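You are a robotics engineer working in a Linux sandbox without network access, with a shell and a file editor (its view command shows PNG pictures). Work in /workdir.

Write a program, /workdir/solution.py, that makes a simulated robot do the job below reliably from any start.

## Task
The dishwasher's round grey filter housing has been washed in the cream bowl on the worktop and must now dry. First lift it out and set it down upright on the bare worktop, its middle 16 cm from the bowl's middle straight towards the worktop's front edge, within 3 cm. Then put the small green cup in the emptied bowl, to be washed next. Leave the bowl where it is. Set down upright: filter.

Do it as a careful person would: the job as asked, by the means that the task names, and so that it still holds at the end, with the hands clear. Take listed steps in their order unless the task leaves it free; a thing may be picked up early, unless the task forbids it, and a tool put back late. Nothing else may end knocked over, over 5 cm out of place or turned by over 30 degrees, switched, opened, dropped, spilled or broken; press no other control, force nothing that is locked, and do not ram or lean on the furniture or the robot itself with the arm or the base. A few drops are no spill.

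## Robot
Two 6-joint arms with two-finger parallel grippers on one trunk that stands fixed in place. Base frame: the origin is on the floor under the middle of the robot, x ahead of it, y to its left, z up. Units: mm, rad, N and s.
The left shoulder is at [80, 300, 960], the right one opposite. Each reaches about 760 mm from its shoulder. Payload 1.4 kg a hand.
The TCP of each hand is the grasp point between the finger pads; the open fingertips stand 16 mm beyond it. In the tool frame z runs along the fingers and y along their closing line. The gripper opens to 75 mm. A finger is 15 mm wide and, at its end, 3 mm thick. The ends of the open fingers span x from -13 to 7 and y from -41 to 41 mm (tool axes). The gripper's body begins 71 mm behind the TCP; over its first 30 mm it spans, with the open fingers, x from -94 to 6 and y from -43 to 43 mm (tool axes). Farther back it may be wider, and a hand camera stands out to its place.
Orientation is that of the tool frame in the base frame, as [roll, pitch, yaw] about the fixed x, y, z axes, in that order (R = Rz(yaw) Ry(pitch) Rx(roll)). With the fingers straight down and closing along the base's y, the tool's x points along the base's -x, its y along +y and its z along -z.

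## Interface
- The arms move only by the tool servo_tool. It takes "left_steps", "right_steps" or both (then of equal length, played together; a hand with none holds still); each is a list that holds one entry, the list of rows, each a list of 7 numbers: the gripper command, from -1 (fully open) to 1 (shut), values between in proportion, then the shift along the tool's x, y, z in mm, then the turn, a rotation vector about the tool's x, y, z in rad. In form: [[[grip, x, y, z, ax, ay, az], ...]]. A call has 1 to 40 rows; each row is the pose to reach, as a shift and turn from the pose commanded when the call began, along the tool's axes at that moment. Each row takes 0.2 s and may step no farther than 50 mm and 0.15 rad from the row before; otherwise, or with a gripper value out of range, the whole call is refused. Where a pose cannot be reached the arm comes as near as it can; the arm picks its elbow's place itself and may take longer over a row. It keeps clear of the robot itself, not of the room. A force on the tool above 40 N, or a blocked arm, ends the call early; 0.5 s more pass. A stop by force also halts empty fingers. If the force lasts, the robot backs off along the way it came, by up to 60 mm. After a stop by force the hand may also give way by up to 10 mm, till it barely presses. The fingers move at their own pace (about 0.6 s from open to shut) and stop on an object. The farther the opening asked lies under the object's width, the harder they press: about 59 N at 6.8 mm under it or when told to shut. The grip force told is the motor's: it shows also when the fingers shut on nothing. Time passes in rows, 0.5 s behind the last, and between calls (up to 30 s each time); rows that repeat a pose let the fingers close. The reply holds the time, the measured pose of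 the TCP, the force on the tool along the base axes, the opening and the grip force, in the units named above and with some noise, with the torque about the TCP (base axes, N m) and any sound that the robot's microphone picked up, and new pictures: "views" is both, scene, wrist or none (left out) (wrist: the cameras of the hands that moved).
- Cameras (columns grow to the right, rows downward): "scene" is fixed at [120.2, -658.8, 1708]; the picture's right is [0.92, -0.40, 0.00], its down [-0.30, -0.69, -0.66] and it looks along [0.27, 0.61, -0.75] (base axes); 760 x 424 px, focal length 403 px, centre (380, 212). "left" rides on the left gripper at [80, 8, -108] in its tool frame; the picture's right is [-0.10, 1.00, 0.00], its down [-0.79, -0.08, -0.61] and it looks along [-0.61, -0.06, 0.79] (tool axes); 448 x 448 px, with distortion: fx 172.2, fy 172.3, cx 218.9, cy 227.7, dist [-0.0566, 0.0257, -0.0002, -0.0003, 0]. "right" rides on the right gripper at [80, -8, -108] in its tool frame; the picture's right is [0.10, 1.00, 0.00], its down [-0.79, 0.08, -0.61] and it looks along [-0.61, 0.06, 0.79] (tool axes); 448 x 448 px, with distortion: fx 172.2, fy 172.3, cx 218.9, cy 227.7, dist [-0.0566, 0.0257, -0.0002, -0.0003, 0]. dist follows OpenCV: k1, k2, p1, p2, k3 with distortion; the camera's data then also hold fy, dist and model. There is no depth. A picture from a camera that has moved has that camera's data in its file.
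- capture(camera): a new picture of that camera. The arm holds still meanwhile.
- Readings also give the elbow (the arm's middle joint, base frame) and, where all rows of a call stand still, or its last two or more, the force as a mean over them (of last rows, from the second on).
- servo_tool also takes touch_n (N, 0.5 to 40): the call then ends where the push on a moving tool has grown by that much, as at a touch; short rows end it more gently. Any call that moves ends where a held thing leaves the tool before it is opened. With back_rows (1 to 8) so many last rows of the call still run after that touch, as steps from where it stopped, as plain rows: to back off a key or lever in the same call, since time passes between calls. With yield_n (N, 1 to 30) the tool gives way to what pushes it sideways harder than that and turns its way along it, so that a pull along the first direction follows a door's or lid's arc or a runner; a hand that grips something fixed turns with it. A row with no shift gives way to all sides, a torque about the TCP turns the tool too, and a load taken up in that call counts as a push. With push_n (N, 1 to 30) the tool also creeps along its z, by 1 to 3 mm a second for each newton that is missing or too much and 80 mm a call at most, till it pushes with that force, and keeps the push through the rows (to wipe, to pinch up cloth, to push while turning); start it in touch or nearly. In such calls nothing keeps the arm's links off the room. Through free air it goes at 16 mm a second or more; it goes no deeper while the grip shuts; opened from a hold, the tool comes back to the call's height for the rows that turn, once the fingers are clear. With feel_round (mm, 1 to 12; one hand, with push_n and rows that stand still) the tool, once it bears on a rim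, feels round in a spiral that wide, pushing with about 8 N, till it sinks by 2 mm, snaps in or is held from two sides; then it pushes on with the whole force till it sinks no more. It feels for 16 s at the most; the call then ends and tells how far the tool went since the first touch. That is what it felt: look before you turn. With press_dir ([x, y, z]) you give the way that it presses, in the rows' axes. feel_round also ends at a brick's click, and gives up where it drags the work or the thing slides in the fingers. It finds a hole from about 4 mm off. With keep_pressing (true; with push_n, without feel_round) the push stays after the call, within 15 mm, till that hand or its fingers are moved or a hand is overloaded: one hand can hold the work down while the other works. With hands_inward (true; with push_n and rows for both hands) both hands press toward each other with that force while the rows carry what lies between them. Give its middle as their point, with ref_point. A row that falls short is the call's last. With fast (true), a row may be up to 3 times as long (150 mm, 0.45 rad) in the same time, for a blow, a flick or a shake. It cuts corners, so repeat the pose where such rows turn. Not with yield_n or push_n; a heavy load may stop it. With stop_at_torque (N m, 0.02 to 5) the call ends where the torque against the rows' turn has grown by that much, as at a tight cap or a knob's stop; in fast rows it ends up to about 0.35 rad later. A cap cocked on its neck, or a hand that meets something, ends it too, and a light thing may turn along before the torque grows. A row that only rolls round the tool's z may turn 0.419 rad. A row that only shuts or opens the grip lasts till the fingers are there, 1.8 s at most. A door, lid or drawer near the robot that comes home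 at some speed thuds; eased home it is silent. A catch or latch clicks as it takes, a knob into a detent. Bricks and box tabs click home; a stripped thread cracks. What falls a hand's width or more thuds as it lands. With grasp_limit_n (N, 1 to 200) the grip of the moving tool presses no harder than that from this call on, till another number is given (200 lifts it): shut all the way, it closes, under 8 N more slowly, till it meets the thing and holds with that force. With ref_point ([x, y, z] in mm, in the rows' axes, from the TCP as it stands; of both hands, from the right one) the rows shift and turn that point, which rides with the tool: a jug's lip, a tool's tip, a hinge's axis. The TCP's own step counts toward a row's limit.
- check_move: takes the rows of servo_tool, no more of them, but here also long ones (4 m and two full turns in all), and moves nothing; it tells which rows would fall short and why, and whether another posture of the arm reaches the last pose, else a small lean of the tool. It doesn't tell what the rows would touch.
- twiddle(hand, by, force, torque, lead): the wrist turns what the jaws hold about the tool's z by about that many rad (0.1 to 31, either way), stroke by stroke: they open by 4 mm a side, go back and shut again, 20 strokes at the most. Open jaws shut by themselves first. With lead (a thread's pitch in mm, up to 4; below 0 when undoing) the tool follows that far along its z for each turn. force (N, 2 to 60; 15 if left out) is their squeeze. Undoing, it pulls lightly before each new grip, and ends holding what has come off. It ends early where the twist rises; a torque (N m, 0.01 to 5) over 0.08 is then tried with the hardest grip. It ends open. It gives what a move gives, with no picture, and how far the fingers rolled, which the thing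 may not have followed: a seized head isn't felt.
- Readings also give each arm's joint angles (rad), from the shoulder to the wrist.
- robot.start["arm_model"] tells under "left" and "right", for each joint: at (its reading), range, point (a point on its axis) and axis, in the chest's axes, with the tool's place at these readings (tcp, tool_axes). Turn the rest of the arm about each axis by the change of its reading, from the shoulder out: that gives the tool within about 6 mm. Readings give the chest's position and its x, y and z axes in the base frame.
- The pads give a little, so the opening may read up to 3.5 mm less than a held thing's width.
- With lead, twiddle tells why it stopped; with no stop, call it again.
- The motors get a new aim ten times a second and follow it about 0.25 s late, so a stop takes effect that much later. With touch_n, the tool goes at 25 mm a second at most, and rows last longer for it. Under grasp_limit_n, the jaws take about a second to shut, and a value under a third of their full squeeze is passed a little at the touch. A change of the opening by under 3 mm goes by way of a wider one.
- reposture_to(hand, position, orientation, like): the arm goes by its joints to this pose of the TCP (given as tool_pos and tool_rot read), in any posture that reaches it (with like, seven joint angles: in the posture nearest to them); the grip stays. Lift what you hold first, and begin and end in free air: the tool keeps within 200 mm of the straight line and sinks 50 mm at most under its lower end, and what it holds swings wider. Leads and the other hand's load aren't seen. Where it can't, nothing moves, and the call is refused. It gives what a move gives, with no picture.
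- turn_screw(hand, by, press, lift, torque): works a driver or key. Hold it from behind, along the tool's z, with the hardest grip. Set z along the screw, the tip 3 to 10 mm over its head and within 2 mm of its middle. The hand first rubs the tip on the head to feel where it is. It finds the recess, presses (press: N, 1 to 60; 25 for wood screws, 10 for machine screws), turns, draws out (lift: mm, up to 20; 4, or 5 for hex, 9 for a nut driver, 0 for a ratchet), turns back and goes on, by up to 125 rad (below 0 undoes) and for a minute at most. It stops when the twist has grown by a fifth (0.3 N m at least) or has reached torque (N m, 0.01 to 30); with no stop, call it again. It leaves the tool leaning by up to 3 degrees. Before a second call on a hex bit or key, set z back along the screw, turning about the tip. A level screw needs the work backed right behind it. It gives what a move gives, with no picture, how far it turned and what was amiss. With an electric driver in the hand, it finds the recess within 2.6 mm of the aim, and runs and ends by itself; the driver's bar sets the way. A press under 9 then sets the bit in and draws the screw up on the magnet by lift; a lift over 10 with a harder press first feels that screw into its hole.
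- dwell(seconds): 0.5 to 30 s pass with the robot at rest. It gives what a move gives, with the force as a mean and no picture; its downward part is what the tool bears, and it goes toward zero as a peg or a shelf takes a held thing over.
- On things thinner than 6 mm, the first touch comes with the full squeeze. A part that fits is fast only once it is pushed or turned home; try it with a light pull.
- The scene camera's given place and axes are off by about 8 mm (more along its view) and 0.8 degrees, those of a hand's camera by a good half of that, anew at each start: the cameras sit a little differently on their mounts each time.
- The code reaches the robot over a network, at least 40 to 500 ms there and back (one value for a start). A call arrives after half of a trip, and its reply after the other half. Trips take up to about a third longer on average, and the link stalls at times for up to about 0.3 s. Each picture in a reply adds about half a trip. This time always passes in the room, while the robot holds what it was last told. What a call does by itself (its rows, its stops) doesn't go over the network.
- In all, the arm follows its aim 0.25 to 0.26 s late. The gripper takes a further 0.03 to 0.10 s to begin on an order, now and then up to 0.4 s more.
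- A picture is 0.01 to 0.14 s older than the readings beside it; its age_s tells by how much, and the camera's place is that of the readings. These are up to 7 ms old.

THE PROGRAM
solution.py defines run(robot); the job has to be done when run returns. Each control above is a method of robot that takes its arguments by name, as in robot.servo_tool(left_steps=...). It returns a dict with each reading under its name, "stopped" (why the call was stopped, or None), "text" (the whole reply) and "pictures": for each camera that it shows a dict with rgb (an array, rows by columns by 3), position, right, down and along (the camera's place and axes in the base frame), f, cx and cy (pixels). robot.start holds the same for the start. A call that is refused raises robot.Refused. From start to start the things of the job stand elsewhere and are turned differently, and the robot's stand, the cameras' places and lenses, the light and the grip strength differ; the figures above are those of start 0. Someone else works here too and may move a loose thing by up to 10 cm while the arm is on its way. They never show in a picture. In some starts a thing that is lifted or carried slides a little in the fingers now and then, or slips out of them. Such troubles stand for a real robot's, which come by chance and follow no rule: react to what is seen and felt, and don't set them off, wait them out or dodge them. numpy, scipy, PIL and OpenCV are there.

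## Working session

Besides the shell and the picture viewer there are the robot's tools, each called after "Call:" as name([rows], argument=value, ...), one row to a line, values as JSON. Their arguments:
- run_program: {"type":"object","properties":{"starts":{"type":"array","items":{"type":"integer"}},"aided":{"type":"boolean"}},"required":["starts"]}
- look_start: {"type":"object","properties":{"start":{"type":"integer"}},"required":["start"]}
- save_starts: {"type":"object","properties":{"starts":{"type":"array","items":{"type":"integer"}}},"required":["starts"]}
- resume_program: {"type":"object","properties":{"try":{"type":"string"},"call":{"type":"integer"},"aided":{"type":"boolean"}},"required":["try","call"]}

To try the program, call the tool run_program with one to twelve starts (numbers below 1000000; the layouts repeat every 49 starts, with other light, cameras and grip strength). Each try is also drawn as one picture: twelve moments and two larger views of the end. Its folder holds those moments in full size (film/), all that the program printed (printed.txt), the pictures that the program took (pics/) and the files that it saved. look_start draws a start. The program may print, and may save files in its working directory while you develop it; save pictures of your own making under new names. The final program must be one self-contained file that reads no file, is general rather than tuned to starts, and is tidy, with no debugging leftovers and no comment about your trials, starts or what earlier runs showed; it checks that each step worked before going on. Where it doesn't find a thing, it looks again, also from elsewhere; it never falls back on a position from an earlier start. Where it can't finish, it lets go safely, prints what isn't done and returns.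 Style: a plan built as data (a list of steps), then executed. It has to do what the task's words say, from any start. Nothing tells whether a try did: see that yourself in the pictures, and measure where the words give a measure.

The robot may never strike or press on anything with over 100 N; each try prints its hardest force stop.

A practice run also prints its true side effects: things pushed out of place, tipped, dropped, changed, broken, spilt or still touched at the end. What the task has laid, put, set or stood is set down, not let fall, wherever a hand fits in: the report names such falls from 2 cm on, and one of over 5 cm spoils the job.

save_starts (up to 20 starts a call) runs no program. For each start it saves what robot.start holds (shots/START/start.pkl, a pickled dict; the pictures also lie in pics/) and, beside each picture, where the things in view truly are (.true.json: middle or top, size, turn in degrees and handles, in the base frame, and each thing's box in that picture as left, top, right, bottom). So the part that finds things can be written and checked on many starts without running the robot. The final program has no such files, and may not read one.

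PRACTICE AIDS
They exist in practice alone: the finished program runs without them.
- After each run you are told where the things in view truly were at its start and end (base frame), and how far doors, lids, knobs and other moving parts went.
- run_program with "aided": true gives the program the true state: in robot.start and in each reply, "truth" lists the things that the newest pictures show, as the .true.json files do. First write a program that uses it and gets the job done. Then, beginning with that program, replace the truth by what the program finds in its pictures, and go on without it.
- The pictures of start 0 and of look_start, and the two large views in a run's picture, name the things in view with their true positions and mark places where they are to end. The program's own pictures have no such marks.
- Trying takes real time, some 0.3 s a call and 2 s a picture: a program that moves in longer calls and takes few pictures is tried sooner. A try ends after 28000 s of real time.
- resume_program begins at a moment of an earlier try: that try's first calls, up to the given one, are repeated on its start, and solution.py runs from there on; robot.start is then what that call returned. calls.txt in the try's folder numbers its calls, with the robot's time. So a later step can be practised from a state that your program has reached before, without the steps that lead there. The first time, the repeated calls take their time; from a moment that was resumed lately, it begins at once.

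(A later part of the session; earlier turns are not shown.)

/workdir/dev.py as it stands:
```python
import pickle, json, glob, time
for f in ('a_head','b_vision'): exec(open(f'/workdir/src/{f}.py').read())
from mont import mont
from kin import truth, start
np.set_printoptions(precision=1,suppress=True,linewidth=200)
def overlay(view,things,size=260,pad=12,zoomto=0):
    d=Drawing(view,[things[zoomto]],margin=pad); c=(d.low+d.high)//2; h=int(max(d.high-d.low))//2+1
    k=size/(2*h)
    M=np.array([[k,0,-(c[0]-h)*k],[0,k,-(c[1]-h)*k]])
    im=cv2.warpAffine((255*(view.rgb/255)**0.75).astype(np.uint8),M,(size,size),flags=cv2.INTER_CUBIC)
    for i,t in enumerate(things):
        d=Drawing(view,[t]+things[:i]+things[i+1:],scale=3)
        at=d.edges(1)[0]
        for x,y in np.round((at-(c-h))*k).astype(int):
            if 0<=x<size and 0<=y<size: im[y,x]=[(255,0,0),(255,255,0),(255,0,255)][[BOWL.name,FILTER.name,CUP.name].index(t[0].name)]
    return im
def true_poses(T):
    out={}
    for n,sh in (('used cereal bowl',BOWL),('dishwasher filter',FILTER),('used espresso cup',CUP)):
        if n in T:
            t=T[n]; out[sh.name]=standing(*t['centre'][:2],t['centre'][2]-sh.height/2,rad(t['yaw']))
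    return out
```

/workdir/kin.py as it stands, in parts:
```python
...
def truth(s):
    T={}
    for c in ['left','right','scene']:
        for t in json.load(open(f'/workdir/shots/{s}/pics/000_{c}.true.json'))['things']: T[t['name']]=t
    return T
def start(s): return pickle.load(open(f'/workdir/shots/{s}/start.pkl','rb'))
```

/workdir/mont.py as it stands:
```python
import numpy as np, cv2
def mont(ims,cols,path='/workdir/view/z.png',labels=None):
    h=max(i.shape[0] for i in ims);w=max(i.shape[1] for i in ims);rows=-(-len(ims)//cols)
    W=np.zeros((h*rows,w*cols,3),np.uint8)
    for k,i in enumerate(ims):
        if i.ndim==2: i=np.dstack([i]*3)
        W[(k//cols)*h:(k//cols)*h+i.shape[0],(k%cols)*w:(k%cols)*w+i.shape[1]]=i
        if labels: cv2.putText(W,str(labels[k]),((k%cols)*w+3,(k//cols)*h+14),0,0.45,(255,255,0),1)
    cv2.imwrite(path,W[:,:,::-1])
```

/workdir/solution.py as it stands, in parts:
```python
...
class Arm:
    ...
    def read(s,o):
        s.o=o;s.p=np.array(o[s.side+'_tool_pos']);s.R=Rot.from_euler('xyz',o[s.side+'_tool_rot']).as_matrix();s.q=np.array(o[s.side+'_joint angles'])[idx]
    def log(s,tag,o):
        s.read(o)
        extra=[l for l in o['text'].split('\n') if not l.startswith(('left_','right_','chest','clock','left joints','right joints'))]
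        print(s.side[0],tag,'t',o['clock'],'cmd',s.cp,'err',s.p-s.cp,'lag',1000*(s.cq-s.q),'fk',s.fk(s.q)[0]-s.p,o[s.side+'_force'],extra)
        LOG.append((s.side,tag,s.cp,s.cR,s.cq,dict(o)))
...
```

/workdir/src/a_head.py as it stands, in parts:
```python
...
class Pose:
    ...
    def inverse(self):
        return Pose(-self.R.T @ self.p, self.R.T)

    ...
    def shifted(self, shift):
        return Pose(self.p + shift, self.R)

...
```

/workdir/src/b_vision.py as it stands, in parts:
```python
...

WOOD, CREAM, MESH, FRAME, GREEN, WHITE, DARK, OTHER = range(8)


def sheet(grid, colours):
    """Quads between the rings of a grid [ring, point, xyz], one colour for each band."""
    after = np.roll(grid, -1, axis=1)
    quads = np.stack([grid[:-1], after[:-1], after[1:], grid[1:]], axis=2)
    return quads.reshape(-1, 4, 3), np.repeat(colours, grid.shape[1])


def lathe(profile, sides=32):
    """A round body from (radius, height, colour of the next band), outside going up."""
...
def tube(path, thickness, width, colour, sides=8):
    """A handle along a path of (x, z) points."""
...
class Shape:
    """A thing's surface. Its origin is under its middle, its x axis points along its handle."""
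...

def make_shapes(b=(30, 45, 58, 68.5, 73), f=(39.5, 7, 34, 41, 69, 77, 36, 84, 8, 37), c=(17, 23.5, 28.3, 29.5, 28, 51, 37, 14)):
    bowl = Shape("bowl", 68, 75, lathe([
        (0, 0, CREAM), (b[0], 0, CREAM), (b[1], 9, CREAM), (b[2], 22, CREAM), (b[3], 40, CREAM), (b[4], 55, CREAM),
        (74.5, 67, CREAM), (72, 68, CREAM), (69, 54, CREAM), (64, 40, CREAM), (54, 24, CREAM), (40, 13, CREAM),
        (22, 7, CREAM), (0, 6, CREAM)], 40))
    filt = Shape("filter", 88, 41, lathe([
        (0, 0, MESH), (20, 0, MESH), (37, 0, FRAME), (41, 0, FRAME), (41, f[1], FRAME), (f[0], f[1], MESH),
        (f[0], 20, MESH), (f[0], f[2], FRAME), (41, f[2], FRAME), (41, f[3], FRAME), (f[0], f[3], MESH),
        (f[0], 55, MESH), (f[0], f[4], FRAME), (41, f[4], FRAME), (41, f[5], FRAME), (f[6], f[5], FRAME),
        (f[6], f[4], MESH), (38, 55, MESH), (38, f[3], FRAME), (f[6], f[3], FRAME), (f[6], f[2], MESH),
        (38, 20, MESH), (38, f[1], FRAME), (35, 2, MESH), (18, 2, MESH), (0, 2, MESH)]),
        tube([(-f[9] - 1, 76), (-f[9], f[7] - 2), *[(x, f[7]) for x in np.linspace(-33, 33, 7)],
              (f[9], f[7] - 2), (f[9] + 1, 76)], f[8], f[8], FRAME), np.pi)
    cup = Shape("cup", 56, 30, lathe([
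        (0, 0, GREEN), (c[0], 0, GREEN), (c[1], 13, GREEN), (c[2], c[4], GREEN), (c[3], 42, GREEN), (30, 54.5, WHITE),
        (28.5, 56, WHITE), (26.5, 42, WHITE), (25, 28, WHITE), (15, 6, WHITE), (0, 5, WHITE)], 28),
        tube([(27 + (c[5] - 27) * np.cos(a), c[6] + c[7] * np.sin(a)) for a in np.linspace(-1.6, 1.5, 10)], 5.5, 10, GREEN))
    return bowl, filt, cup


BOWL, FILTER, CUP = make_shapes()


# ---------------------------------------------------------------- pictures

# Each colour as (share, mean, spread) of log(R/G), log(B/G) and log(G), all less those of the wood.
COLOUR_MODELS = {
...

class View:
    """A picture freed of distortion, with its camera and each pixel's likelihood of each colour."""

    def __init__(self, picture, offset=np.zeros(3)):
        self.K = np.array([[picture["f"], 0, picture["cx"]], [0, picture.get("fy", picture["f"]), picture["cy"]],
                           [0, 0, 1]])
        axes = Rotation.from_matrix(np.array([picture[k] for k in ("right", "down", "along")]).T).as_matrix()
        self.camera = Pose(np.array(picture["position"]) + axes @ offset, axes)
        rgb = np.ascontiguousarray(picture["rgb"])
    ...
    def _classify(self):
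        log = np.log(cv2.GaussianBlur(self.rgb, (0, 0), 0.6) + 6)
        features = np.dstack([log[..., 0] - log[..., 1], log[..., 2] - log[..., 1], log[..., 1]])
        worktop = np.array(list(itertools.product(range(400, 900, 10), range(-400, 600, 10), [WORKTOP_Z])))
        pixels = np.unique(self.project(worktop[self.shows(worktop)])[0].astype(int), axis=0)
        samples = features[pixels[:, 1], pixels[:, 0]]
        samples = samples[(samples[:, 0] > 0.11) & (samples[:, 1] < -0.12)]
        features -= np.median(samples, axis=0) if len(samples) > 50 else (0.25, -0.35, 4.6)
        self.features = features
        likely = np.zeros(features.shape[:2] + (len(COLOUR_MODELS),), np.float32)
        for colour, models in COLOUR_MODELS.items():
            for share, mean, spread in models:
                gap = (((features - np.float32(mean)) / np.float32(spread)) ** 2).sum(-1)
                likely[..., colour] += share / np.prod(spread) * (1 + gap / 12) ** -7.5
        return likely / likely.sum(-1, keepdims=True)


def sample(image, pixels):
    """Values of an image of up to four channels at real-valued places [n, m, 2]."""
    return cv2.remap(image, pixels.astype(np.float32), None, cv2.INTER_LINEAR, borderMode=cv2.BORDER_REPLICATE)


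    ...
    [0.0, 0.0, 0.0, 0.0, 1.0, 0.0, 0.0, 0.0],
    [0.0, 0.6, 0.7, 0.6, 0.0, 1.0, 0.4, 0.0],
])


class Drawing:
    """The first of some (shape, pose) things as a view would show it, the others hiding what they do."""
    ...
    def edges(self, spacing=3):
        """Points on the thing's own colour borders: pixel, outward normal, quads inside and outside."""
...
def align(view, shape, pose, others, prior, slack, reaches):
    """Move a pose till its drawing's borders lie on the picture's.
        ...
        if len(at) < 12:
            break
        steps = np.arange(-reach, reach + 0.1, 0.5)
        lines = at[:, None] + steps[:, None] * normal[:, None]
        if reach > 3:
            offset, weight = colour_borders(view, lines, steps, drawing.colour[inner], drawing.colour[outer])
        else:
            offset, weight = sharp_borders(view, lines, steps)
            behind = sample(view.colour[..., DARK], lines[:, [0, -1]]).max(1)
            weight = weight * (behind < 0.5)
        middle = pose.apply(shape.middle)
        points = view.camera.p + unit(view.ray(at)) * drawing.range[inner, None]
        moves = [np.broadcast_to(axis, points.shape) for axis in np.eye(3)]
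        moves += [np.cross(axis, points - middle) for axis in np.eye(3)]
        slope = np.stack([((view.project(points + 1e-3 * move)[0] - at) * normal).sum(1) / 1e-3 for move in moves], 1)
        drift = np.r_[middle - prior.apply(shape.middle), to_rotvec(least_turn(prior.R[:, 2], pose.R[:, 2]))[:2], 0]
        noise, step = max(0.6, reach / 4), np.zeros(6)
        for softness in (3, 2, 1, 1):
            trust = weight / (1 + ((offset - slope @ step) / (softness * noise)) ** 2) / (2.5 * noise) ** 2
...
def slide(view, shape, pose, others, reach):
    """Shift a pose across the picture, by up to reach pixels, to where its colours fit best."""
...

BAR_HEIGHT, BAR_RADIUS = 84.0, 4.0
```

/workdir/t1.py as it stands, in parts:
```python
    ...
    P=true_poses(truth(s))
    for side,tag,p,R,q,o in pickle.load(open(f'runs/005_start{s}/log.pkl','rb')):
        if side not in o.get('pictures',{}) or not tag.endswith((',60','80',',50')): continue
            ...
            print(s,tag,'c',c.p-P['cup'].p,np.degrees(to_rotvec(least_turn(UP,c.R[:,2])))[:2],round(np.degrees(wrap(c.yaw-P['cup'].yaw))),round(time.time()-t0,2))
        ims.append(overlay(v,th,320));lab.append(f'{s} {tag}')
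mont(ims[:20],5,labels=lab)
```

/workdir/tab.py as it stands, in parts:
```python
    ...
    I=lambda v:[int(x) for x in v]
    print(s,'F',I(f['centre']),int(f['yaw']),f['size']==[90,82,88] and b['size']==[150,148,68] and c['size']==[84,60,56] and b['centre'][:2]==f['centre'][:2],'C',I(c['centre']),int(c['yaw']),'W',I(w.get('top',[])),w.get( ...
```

View /workdir/view/z.png

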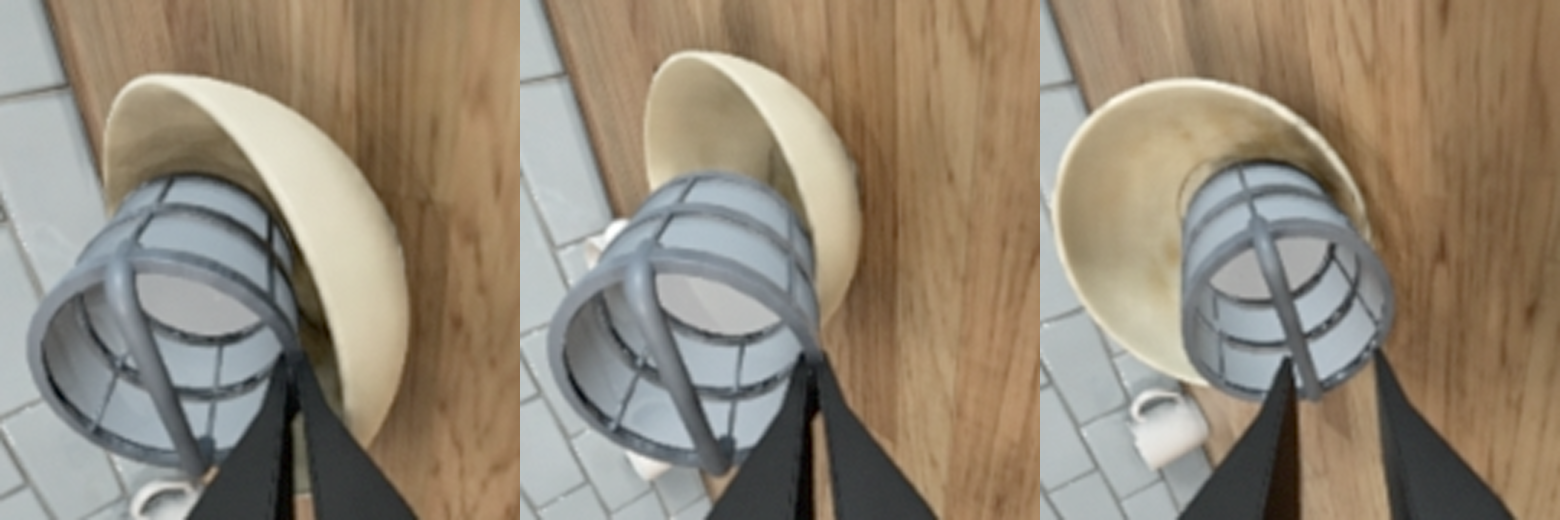

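```bash
cd /workdir; python3 - <<'E'
import re
s=open('src/b_vision.py').read()
s=s.replace("WOOD, CREAM, MESH, FRAME, GREEN, WHITE, DARK, OTHER = range(8)","WOOD, CREAM, MESH, FRAME, GREEN, WHITE, DARK, OTHER = range(8)\nLINING = 6")
a=s.index('def make_shapes');b=s.index('BOWL, FILTER, CUP = make_shapes()')
s=s[:a]+'''P0 = dict(b0=30, b1=45, b2=58, b3=68.5, b4=73, b5=74.5, bz=66.5, bi=72,
          fr=39.5, f1=7, f2=34, f3=41, f4=69, f5=77, fi=36, fbar=84, fd=8, fp=37, fo=41, fm=41, fb=41, fmi=37, fz=14,
          c0=17, c1=23.5, c2=28.3, c3=29.5, c4=30, cz=54.5, ch=51, chz=37, chr=14, cht=5.5, chw=10)


def make_shapes(P=P0):
    import types
    g = types.SimpleNamespace(**P)
    bowl = Shape("bowl", 68, 75, lathe([
        (0, 0, CREAM), (g.b0, 0, CREAM), (g.b1, 9, CREAM), (g.b2, 22, CREAM), (g.b3, 40, CREAM), (g.b4, 55, CREAM),
        (g.b5, g.bz, CREAM), (g.bi, 68, LINING), (69, 54, LINING), (64, 40, LINING), (54, 24, LINING), (40, 13, LINING),
        (22, 7, LINING), (0, 6, LINING)], 40))
    filt = Shape("filter", 88, 41, lathe([
        (0, 0, MESH), (20, 0, MESH), (37, 0, FRAME), (g.fb, 0, FRAME), (g.fb, g.f1, FRAME), (g.fr, g.f1, MESH),
        (g.fr, 20, MESH), (g.fr, g.f2, FRAME), (g.fm, g.f2, FRAME), (g.fm, g.f3, FRAME), (g.fr, g.f3, MESH),
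        (g.fr, 55, MESH), (g.fr, g.f4, FRAME), (g.fo, g.f4, FRAME), (g.fo, g.f5, FRAME), (g.fi, g.f5, FRAME),
        (g.fi, g.f4, MESH), (g.fr - 1.5, 55, MESH), (g.fr - 1.5, g.f3, FRAME), (g.fmi, g.f3, FRAME), (g.fmi, g.f2, MESH),
        (g.fr - 1.5, 20, MESH), (g.fr - 1.5, g.f1, FRAME), (g.fmi - 1, 2, MESH), (18, 2, MESH), (0, 2, MESH)]),
        tube([(-g.fp - 1, g.f5 - 1), (-g.fp, g.fbar - 2), *[(x, g.fbar) for x in np.linspace(4 - g.fp, g.fp - 4, 7)],
              (g.fp, g.fbar - 2), (g.fp + 1, g.f5 - 1)], g.fd, g.fd, FRAME), np.pi)
    cup = Shape("cup", 56, 30, lathe([
        (0, 0, GREEN), (g.c0, 0, GREEN), (g.c1, 13, GREEN), (g.c2, 28, GREEN), (g.c3, 42, GREEN), (g.c4, g.cz, WHITE),
        (28.5, 56, WHITE), (26.5, 42, WHITE), (25, 28, WHITE), (15, 6, WHITE), (0, 5, WHITE)], 28),
        tube([(27 + (g.ch - 27) * np.cos(a), g.chz + g.chr * np.sin(a)) for a in np.linspace(-1.6, 1.5, 10)], g.cht, g.chw, GREEN))
    return bowl, filt, cup


'''+s[b:]
s=s.replace("""    [0.0, 0.6, 0.7, 0.6, 0.0, 1.0, 0.4, 0.0],
""","""    [0.0, 0.6, 0.7, 0.6, 0.0, 1.0, 0.4, 0.0],
    [0.0, 1.0, 0.0, 0.0, 0.0, 0.4, 0.1, 0.0],
""")
open('src/b_vision.py','w').write(s)
E
cat > fitshape.py <<'E'
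from dev import *
import copy
def combo(b,f,z):
    s=copy.copy(b); s.quads=np.r_[b.quads,f.quads+UP*z]; s.colours=np.r_[b.colours,f.colours]; s.on_handle=np.r_[b.on_handle,f.on_handle]
    s.centres=s.quads.mean(1); s.normals=np.r_[b.normals,f.normals]; return s
def shapes(P):
    b,f,c=make_shapes(P); return {'b':combo(b,f,P['fz']),'c':c}
P=dict(P0);S=shapes(P);D=[];sl=(40,30,rad(5))
for s in (29,4,0,33):
    T=true_poses(truth(s))
    for side,tag,p,R,q,o in pickle.load(open(f'runs/005_start{s}/log.pkl','rb')):
        if side not in o.get('pictures',{}) or not tag.endswith((',60',',100','80',',50')): continue
        v=View(o['pictures'][side]);k='b' if 'bowl' in tag else 'c';t=T['bowl' if k=='b' else 'cup']
        x=align(v,S[k],slide(v,S[k],t,[],60),[],t,sl,(12,12,8,6,4,3,3,3))
        D.append([k,v,x,t,f'{s} {tag}'])
def cost(k,sh):
    c=[]
    for kk,v,x,t,_ in D:
        if kk!=k: continue
        at,n,i,o=Drawing(v,[(sh,x)],scale=4).edges(1)
        seen=sample(v.rgb,at[:,None]+np.array([-.7,.7])[:,None]*n[:,None])
        c.append(np.sqrt(np.linalg.norm(seen[:,0]-seen[:,1],axis=1)/np.sqrt(seen.mean((1,2))+20)).mean())
    return -np.mean(c)
for it in range(5):
    for key in P:
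        if key in('fz','b5','c4'): continue
        k='c' if key[0]=='c' else 'b'; ds=np.array([-2,-1,-.5,0,.5,1,2])*(1.5 if it<2 else .7)
        cs=[cost(k,shapes({**P,key:P[key]+d})[k]) for d in ds]
        P[key]+=ds[np.argmin(cs)]
    S=shapes(P)
    for d in D: d[2]=align(d[1],S[d[0]],d[2],[],d[3],sl,(3,3,3))
    print(cost('b',S['b']),cost('c',S['c']),{k:round(float(v),1) for k,v in P.items()},flush=True)
S['b'].name='filter'
mont([overlay(v,[(S[k],x)],320) for k,v,x,t,_ in D[::2]][:20],5,labels=[d[4] for d in D[::2]])
pickle.dump((P,[(k,x.p,x.R,t.p,n) for k,v,x,t,n in D]),open('shape.pkl','wb'))
E
time python3 fitshape.py
```

```text
-2.173419 -2.3313336 {'b0': 33.0, 'b1': 42.0, 'b2': 56.5, 'b3': 68.5, 'b4': 73.0, 'b5': 74.5, 'bz': 66.5, 'bi': 72.0, 'fr': 38.8, 'f1': 6.2, 'f2': 34.8, 'f3': 40.2, 'f4': 68.2, 'f5': 74.0, 'fi': 39.0, 'fbar': 81.0, 'fd': 8.8, 'fp': 38.5, 'fo': 42.5, 'fm': 41.0, 'fb': 38.0, 'fmi': 37.8, 'fz': 14.0, 'c0': 17.0, 'c1': 23.5, 'c2': 29.1, 'c3': 28.8, 'c4': 30.0, 'cz': 54.5, 'ch': 49.5, 'chz': 36.2, 'chr': 15.5, 'cht': 5.5, 'chw': 8.5}
-2.212945 -2.3410811 {'b0': 32.2, 'b1': 42.8, 'b2': 56.5, 'b3': 68.5, 'b4': 73.0, 'b5': 74.5, 'bz': 66.5, 'bi': 72.0, 'fr': 38.8, 'f1': 7.8, 'f2': 34.8, 'f3': 41.8, 'f4': 68.2, 'f5': 75.5, 'fi': 39.0, 'fbar': 81.0, 'fd': 8.0, 'fp': 38.5, 'fo': 42.5, 'fm': 41.0, 'fb': 36.5, 'fmi': 37.8, 'fz': 14.0, 'c0': 17.0, 'c1': 23.5, 'c2': 29.1, 'c3': 28.8, 'c4': 30.0, 'cz': 54.5, 'ch': 48.8, 'chz': 36.2, 'chr': 15.5, 'cht': 6.2, 'chw': 8.5}
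-2.2477582 -2.3409612 {'b0': 32.6, 'b1': 42.8, 'b2': 56.1, 'b3': 68.2, 'b4': 73.3, 'b5': 74.5, 'bz': 66.2, 'bi': 72.3, 'fr': 38.4, 'f1': 7.8, 'f2': 34.8, 'f3': 42.1, 'f4': 68.6, 'f5': 75.5, 'fi': 38.6, 'fbar': 81.0, 'fd': 8.0, 'fp': 38.1, 'fo': 42.5, 'fm': 41.0, 'fb': 36.1, 'fmi': 37.8, 'fz': 14.0, 'c0': 17.4, 'c1': 23.5, 'c2': 29.1, 'c3': 29.1, 'c4': 30.0, 'cz': 54.9, 'ch': 48.8, 'chz': 36.2, 'chr': 15.5, 'cht': 6.2, 'chw': 8.5}
-2.2485564 -2.3407035 {'b0': 32.2, 'b1': 42.8, 'b2': 56.1, 'b3': 68.2, 'b4': 73.3, 'b5': 74.5, 'bz': 66.2, 'bi': 72.3, 'fr': 38.4, 'f1': 7.8, 'f2': 34.8, 'f3': 42.1, 'f4': 68.9, 'f5': 75.2, 'fi': 38.3, 'fbar': 81.0, 'fd': 8.0, 'fp': 38.1, 'fo': 42.5, 'fm': 41.0, 'fb': 35.4, 'fmi': 37.8, 'fz': 14.0, 'c0': 17.4, 'c1': 23.5, 'c2': 29.1, 'c3': 29.1, 'c4': 30.0, 'cz': 55.2, 'ch': 48.8, 'chz': 36.2, 'chr': 15.5, 'cht': 6.6, 'chw': 8.5}
-2.2532737 -2.3554876 {'b0': 33.0, 'b1': 43.1, 'b2': 56.1, 'b3': 68.2, 'b4': 73.3, 'b5': 74.5, 'bz': 66.5, 'bi': 72.3, 'fr': 38.4, 'f1': 7.8, 'f2': 34.8, 'f3': 42.1, 'f4': 68.9, 'f5': 75.2, 'fi': 38.3, 'fbar': 81.3, 'fd': 8.0, 'fp': 38.5, 'fo': 42.5, 'fm': 41.0, 'fb': 35.4, 'fmi': 37.4, 'fz': 14.0, 'c0': 17.4, 'c1': 23.5, 'c2': 29.1, 'c3': 29.1, 'c4': 30.0, 'cz': 55.6, 'ch': 48.8, 'chz': 36.2, 'chr': 15.5, 'cht': 6.6, 'chw': 8.5}
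real	5m41.521s
user	6m21.931s
sys	0m51.088s
```

View /workdir/view/z.png

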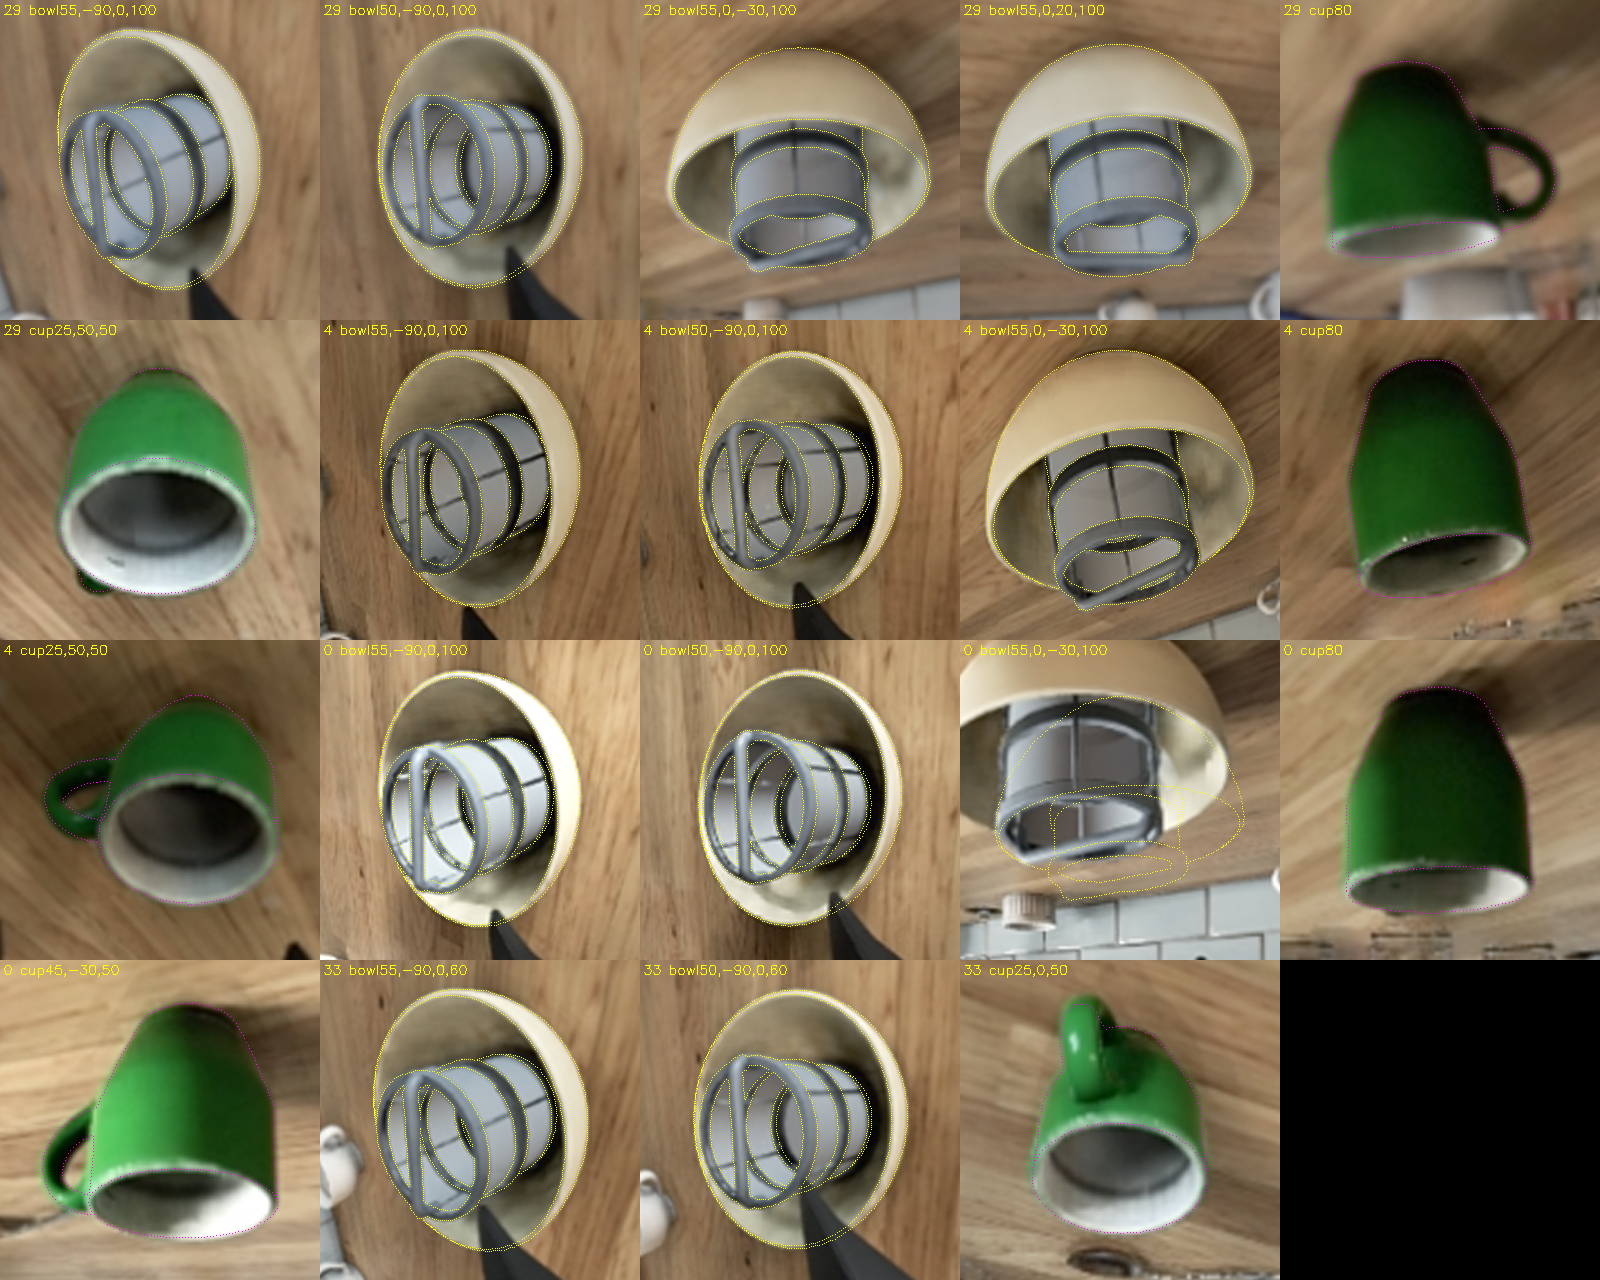

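```bash
cd /workdir; python3 - <<'E'
s=open('src/b_vision.py').read()
a=s.index('P0 = dict');b=s.index('# ---------------------------------------------------------------- pictures')
s=s[:a]+'''BAR_HEIGHT, BAR_RADIUS = 81.0, 4.0
FILTER_SEAT, CUP_SEAT = 14.0, 7.0

BOWL = Shape("bowl", 68, 75, lathe([
    (0, 0, CREAM), (32, 0, CREAM), (43, 9, CREAM), (56, 22, CREAM), (68, 40, CREAM), (73.3, 55, CREAM),
    (74.5, 66.5, CREAM), (72.3, 68, LINING), (70, 54, LINING), (64.5, 40, LINING), (53, 24, LINING),
    (39, 13, LINING), (22, 7, LINING), (0, 6, LINING)], 40))
FILTER = Shape("filter", 85, 42.5, lathe([
    (0, 0, MESH), (18, 0, MESH), (34, 0, FRAME), (38.5, 0, FRAME), (38.5, 7, FRAME), (37, 7, MESH),
    (38, 20, MESH), (38.5, 35, FRAME), (41, 35, FRAME), (41, 42, FRAME), (38.7, 42, MESH), (39, 55, MESH),
    (39.5, 69, FRAME), (42.5, 69, FRAME), (42.5, 75.2, FRAME), (38, 75.2, FRAME), (38, 69, MESH),
    (37.7, 55, MESH), (37.3, 42, FRAME), (37, 35, MESH), (36.5, 20, MESH), (36, 7, FRAME), (35, 2, MESH),
    (18, 2, MESH), (0, 2, MESH)]),
    tube([(-39.5, 74), (-38.5, 79), *[(x, BAR_HEIGHT) for x in np.linspace(-34.5, 34.5, 7)], (38.5, 79), (39.5, 74)],
         2 * BAR_RADIUS, 2 * BAR_RADIUS, FRAME), period=np.pi)
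CUP = Shape("cup", 56, 30, lathe([
    (0, 0, GREEN), (17.4, 0, GREEN), (23.5, 13, GREEN), (29, 28, GREEN), (29.3, 42, GREEN), (30, 55, WHITE),
    (28.5, 56, WHITE), (26.5, 42, WHITE), (25, 28, WHITE), (15, 6, WHITE), (0, 5, WHITE)], 28),
    tube([(27 + 22.5 * np.cos(a), 36 + 15.5 * np.sin(a)) for a in np.linspace(-1.6, 1.5, 10)], 6.5, 9, GREEN))


'''+s[b:]
s=s.replace("\n\nBAR_HEIGHT, BAR_RADIUS = 84.0, 4.0\n","")
open('src/b_vision.py','w').write(s)
E
cat > colstat.py <<'E'
from dev import *
import copy
def combo(b,f,z):
    s=copy.copy(b); s.quads=np.r_[b.quads,f.quads+UP*z]; s.colours=np.r_[b.colours,f.colours]; s.on_handle=np.r_[b.on_handle,f.on_handle]
    s.centres=s.quads.mean(1); s.normals=np.r_[b.normals,f.normals]; return s
C=combo(BOWL,FILTER,14);C.name='filter'
F={};rng=np.random.default_rng(0)
def take(v,sh,x,cam):
    d=Drawing(v,[(sh,x)],margin=14); f=v.features[d.low[1]:d.high[1],d.low[0]:d.high[0]]; col=d.colour[d.quad]
    for c in np.unique(col):
        m=cv2.erode((col==c).astype(np.uint8),np.ones((3,3)) if c==FRAME else np.ones((5,5)))>0
        if m.sum()>5: F.setdefault((cam,int(c)),[]).append(f[m][rng.integers(0,m.sum(),300)])
err=[]
for s in range(40):
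    v=View(start(s)['pictures']['scene']);T=true_poses(truth(s))
    for sh,k in((C,'bowl'),(CUP,'cup')):
        x=align(v,sh,slide(v,sh,T[k],[],14),[],T[k],(40,5,rad(1)),(6,4,3,3)); take(v,sh,x,'scene'); err.append(x.p-T[k].p)
err=np.array(err);print('scene err',np.abs(err).max(0),err.std(0),'cup-bowl',np.abs(err[::2]-err[1::2]).max(0),(err[::2]-err[1::2]).std(0))
P,D=pickle.load(open('shape.pkl','rb'));D={n:(k,Pose(p,R)) for k,p,R,t,n in D}
for s in (29,4,0,33):
    for side,tag,p,R,q,o in pickle.load(open(f'runs/005_start{s}/log.pkl','rb')):
        n=f'{s} {tag}'
        if n in D and not n.startswith('0 bowl55,0'):
            k,x=D[n]; take(View(o['pictures'][side]),C if k=='b' else CUP,x,'wrist')
pickle.dump(F,open('col.pkl','wb'))
cols={0:(255,120,0),1:(255,255,0),2:(0,255,255),3:(60,60,255),4:(0,255,0),5:(255,255,255),6:(255,0,255)}
ims=[]
for cam in('scene','wrist'):
  for ax in (1,2):
    im=np.zeros((500,600,3),np.uint8)
    pts=np.concatenate([np.c_[np.concatenate(F[cam,c]),np.full(300*len(F[cam,c]),c)] for c in cols if c!=5]);rng.shuffle(pts)
    for p in pts:
        x=int((p[0]+.7)*600);y=int(500-(p[1]+.4)*400) if ax==1 else int(500-(p[2]+2.8)*120)
        if 0<=x<600 and 0<=y<500: im[y,x]=cols[int(p[3])]
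    ims.append(im)
np.set_printoptions(precision=2)
for k in sorted(F): a=np.concatenate(F[k]);print(k,np.percentile(a,[3,50,97],axis=0).T.tolist().__repr__()[:0],np.percentile(a,[3,50,97],axis=0).T.ravel())
mont(ims,2)
E
python3 colstat.py
```

```text
scene err [30.4 28.6  7.2] [12.4 12.4  2.1] cup-bowl [17.5 16.4  6.8] [9.1 7.6 2.4]
('scene', 0)  [-0.2   0.01  0.1  -0.14 -0.02  0.31 -0.99 -0.03  0.35]
('scene', 1)  [-0.26 -0.21 -0.02 -0.01  0.2   0.31 -0.19  0.57  0.85]
('scene', 2)  [-0.43 -0.33 -0.16  0.27  0.41  0.52 -0.91  0.24  0.76]
('scene', 3)  [-0.45 -0.34 -0.25  0.33  0.43  0.53 -1.24 -0.03  0.42]
('scene', 4)  [-1.67 -1.28 -0.26 -1.06 -0.69  0.37 -1.99 -0.74  0.48]
('scene', 5)  [-0.45 -0.27 -0.1  -0.05  0.21  0.36 -2.4  -0.75  0.49]
('scene', 6)  [-0.3  -0.21 -0.07 -0.1   0.14  0.25 -1.13  0.05  0.67]
('wrist', 0)  [-0.18  0.02  0.11 -0.19 -0.04  0.24 -0.88 -0.05  0.31]
('wrist', 1)  [-0.24 -0.21 -0.07  0.02  0.21  0.31  0.22  0.73  0.89]
('wrist', 2)  [-0.36 -0.29 -0.22  0.3   0.37  0.43 -0.37  0.36  0.68]
('wrist', 3)  [-0.37 -0.32 -0.24  0.26  0.4   0.45 -1.44 -0.14  0.39]
('wrist', 4)  [-1.59 -1.28 -0.49 -1.17 -0.86 -0.32 -2.01 -0.57  0.31]
('wrist', 5)  [-0.39 -0.21 -0.13 -0.13  0.11  0.29 -1.98 -0.57  0.63]
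('wrist', 6)  [-0.28 -0.15 -0.07 -0.15  0.06  0.24 -1.5  -0.18  0.43]
```

View /workdir/view/z.png

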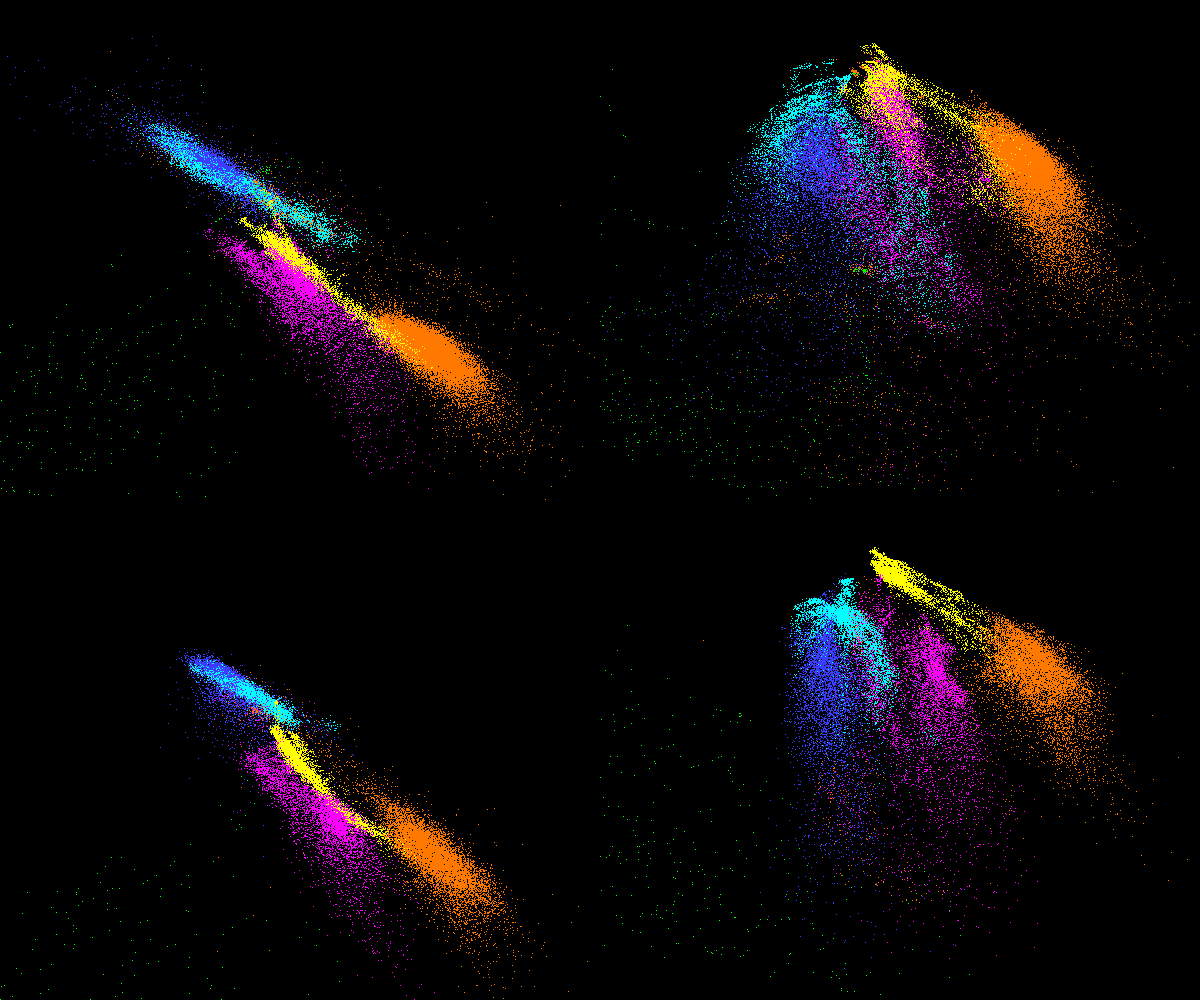

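```bash
cd /workdir; cat > fing.py <<'E'
from dev import *
np.set_printoptions(precision=2)
ims=[]
for side in('left','right'):
    M=[];acc=[]
    for s in range(40):
        d=start(s);p=d['pictures'][side];v=View(p)
        T=Pose(np.array(d[side+'_tool_pos']),Rotation.from_euler('xyz',d[side+'_tool_rot']).as_matrix())
        c=T.inverse()@v.camera; M.append(np.r_[c.p,c.R[:,2],p['f'],p['cx'],p['cy'],p['dist'][0],v.size])
        acc.append(v.rgb)
    M=np.array(M);print(side,M.mean(0),M.std(0),sep='\n')
    a=np.median(acc,0)[190:340,110:340];ims.append(cv2.resize((255*(a/255)**.6).astype(np.uint8),None,fx=3.4,fy=3.4,interpolation=cv2.INTER_CUBIC))
    a=np.array(acc).max(-1);a=(a<45).mean(0)[190:340,110:340];ims.append(cv2.resize((255*a).astype(np.uint8),None,fx=3.4,fy=3.4,interpolation=cv2.INTER_CUBIC))
mont(ims,2)
E
python3 fing.py
```

```text
left
[  79.79    7.77 -108.01   -0.61   -0.06    0.79  172.2   218.9   227.7    -0.06  448.    448.  ]
[0.53 0.6  0.19 0.   0.   0.   0.   0.   0.   0.   0.   0.  ]
right
[  79.82   -7.94 -108.     -0.61    0.06    0.79  172.2   218.9   227.7    -0.06  448.    448.  ]
[0.85 0.67 0.16 0.   0.   0.   0.   0.   0.   0.   0.   0.  ]
```

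View /workdir/view/z.png

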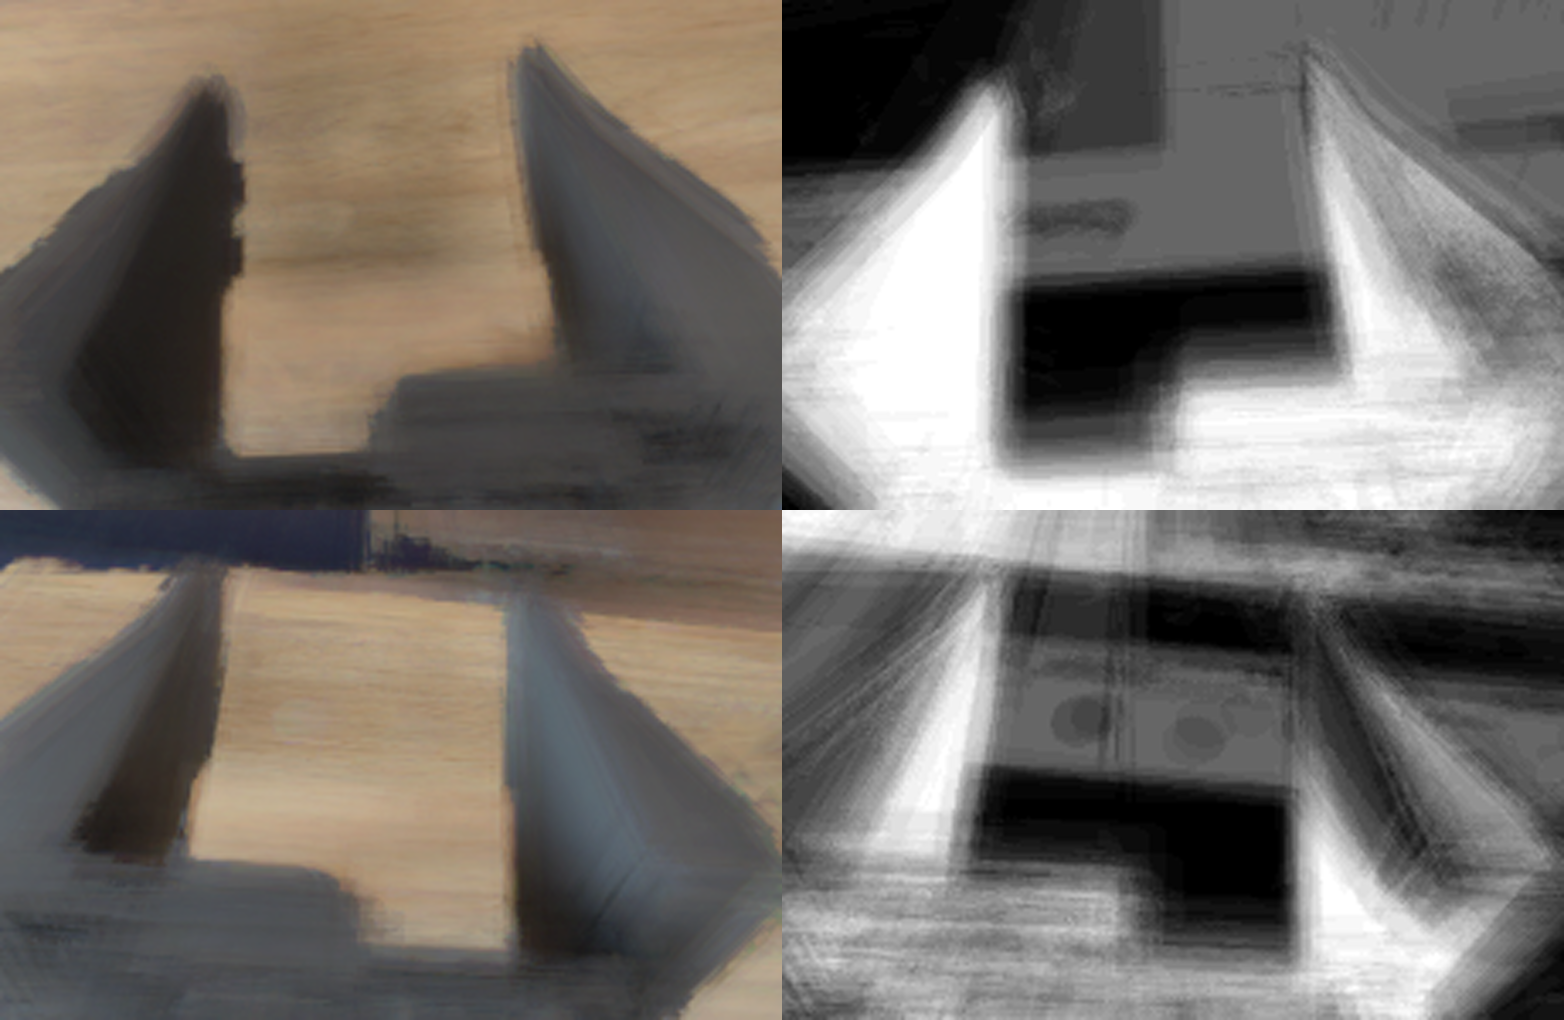

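```bash
cd /workdir; python3 - <<'E'
s=open('src/b_vision.py').read()
s=s.replace("WOOD, CREAM, MESH, FRAME, GREEN, WHITE, DARK, OTHER = range(8)\nLINING = 6","WOOD, CREAM, MESH, FRAME, GREEN, WHITE, DARK, OTHER, LINING = range(9)")
s=s.replace("""    [0.0, 1.0, 0.0, 0.0, 0.0, 0.4, 0.1, 0.0],
""","""    [0.0, 0.0, 0.0, 0.5, 0.0, 0.0, 1.0, 0.0],
    [0.0, 0.0, 0.0, 0.0, 0.0, 0.0, 0.0, 1.0],
    [0.0, 1.0, 0.0, 0.0, 0.0, 0.4, 0.1, 0.0],
""")
a=s.index('# Each colour as');b=s.index('class View')
s=s[:a]+'''# Each colour's shades as (share, mean, spread) of warmth, tint and log brightness, less those of the wood.
COLOUR_MODELS = {
    WOOD: [(1.0, (0.0, 0.0, 0.0), (0.055, 0.022, 0.3)), (0.3, (0.06, -0.02, -0.8), (0.08, 0.04, 0.45))],
    CREAM: [(0.4, (-0.19, -0.02, 0.35), (0.055, 0.03, 0.45)), (0.15, (-0.09, -0.09, -0.6), (0.08, 0.04, 0.55)),
            (0.15, (-0.075, -0.025, 0.35), (0.035, 0.015, 0.25))],
    MESH: [(0.3, (-0.33, 0.04, 0.25), (0.07, 0.022, 0.4))],
    FRAME: [(0.3, (-0.36, 0.04, -0.45), (0.06, 0.03, 0.45))],
    GREEN: [(0.8, (-0.2, -0.95, -0.6), (0.16, 0.33, 0.7))],
    WHITE: [(0.08, (-0.25, 0.02, 0.4), (0.05, 0.025, 0.5))],
    DARK: [(0.5, (-0.29, 0.04, -1.9), (0.11, 0.08, 0.45))],
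    OTHER: [(0.3, (0.0, 0.1, 0.0), (0.6, 0.4, 1.0))],
}


'''+s[b:]
s=s.replace("""        features = np.dstack([log[..., 0] - log[..., 1], log[..., 2] - log[..., 1], log[..., 1]])""",
"""        red, green, blue = cv2.split(log)
        features = np.dstack([(red - blue) / 2, (red + blue) / 2 - green, green])""")
s=s.replace("samples[(samples[:, 0] > 0.11) & (samples[:, 1] < -0.12)]","samples[(samples[:, 0] > 0.13) & (samples[:, 1] > -0.2)]")
s=s.replace("(0.25, -0.35, 4.6)","(0.3, -0.05, 4.6)")
s=s.replace("""            behind = sample(view.colour[..., DARK], lines[:, [0, -1]]).max(1)
            weight = weight * (behind < 0.5)
""","")
open('src/b_vision.py','w').write(s)
E
cat > fitfing.py <<'E'
from dev import *
Z=[-54,-40,-25,-10,4,16]
def fingers(P,w=75):
    grids=[]
    for sg in(1,-1):
        g=[]
        for i,z in enumerate(Z):
            t,xm,xp=P[f't{i}'],P[f'm{i}'],P['xp']+P['sl']*z/50
            if i==5: z=P['tip']
            ring=[(xp,w/2,z),(xp,w/2+t,z),(xm,w/2+min(t,3),z),(xm,w/2,z)]
            g.append([(x,sg*y,z) for x,y,z in ring][::sg])
        g.append([np.mean(g[-1],0)]*4)
        grids.append(sheet(np.array(g,float),[DARK]*6))
    return Shape('cup',0,0,(np.concatenate([g[0] for g in grids]),np.concatenate([g[1] for g in grids])))
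P=dict(t0=24,t1=19,t2=14,t3=9,t4=5,t5=2,m0=-45,m1=-35,m2=-25,m3=-16,m4=-9,m5=-2,xp=6,sl=0,tip=16)
D=[]
for s in range(40):
    d=start(s)
    if d['left_tool_pos'][2]>1000:
        v=View(d['pictures']['left']); T=v.camera@Pose(np.array([80,8,-108.]),np.eye(3)) 
        T=Pose(np.array(d['left_tool_pos']),Rotation.from_euler('xyz',d['left_tool_rot']).as_matrix())
        D.append([v,T,T])
def fit(S):
    for d in D: d[2]=align(d[0],S,d[2],[],d[1],(6,6,rad(.3)),(8,6,4,3,3))
def cost(S):
    c=[]
    for v,T,x in D[:12]:
        at,n,i,o=Drawing(v,[(S,x)],scale=3).edges(1);k=at[:,1]<285
        at,n=at[k],n[k]
        seen=np.sqrt(sample(v.rgb,at[:,None]+np.array([-.8,.8])[:,None]*n[:,None]))
        c.append(np.mean(seen[:,1]-seen[:,0]))
    return -np.mean(c)
for it in range(7):
    fit(fingers(P)); off=np.array([(T.inverse()@x).p for v,T,x in D]); print(off.mean(0),off.std(0),cost(fingers(P)))
    for d in D: d[2]=d[2].shifted(-d[2].R@off.mean(0))
    for rep in range(2):
      for key in P:
        if key=='sl': continue
        ds=np.array([-2,-1,-.4,0,.4,1,2])*(2 if key[0]=='m' else 1)
        P[key]+=ds[np.argmin([cost(fingers({**P,key:P[key]+d})) for d in ds])]
    print({k:round(float(v),1) for k,v in P.items()},flush=True)
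fit(fingers(P)); off=np.array([(T.inverse()@x).p for v,T,x in D]); print(off.mean(0),off.std(0))
mont([overlay(v,[(fingers(P),x)],520) for v,T,x in D[:6]],3)
E
time python3 fitfing.py
```

```text
[-1.3 -0.2 -2.3] [3.7 2.5 4.1] -1.5348045
{'t0': 23.4, 't1': 18.4, 't2': 11.6, 't3': 6.0, 't4': 4.0, 't5': 2.0, 'm0': -49.0, 'm1': -43.0, 'm2': -33.0, 'm3': -22.0, 'm4': -13.0, 'm5': 0.0, 'xp': 6.0, 'sl': 0.0, 'tip': 13.0}
[ 1.5 -0.4 -5.8] [3.7 2.7 4.8] -1.7831854
{'t0': 23.0, 't1': 18.0, 't2': 11.6, 't3': 6.0, 't4': 4.0, 't5': 2.0, 'm0': -41.0, 'm1': -39.0, 'm2': -32.2, 'm3': -22.8, 'm4': -13.0, 'm5': -4.0, 'xp': 6.0, 'sl': 0.0, 'tip': 12.6}
[ 1.5 -0.2 -5.3] [3.6 2.7 4.7] -1.9343117
{'t0': 23.0, 't1': 18.0, 't2': 11.2, 't3': 5.6, 't4': 3.6, 't5': 2.4, 'm0': -45.0, 'm1': -37.0, 'm2': -31.4, 'm3': -23.6, 'm4': -13.8, 'm5': -4.0, 'xp': 6.0, 'sl': 0.0, 'tip': 11.6}
[ 1.5 -0.1 -4.4] [3.5 2.8 4.6] -2.0381548
{'t0': 23.0, 't1': 18.0, 't2': 11.2, 't3': 6.0, 't4': 3.6, 't5': 2.4, 'm0': -41.8, 'm1': -39.0, 'm2': -31.4, 'm3': -22.8, 'm4': -13.0, 'm5': -4.0, 'xp': 6.0, 'sl': 0.0, 'tip': 12.0}
[ 1.4 -0.1 -4.6] [3.5 2.7 4.8] -1.9377154
{'t0': 23.0, 't1': 18.0, 't2': 11.2, 't3': 6.0, 't4': 3.6, 't5': 2.4, 'm0': -41.8, 'm1': -37.4, 'm2': -32.2, 'm3': -22.0, 'm4': -13.0, 'm5': -4.0, 'xp': 6.0, 'sl': 0.0, 'tip': 12.0}
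[ 1.3 -0.1 -4.4] [3.5 2.9 4.7] -1.9819819
{'t0': 23.0, 't1': 18.0, 't2': 11.2, 't3': 6.0, 't4': 3.6, 't5': 2.4, 'm0': -45.8, 'm1': -37.4, 'm2': -32.2, 'm3': -22.8, 'm4': -13.0, 'm5': -4.0, 'xp': 6.0, 'sl': 0.0, 'tip': 12.0}
[ 1.4 -0.1 -4.5] [3.5 2.7 4.7] -1.944674
{'t0': 23.0, 't1': 18.0, 't2': 11.2, 't3': 6.0, 't4': 3.6, 't5': 2.4, 'm0': -47.0, 'm1': -36.6, 'm2': -32.2, 'm3': -22.0, 'm4': -13.0, 'm5': -3.2, 'xp': 6.0, 'sl': 0.0, 'tip': 12.0}
[ 1.4 -0.2 -4.4] [3.5 2.8 4.7]
real	1m29.963s
user	1m38.059s
sys	0m14.847s
```

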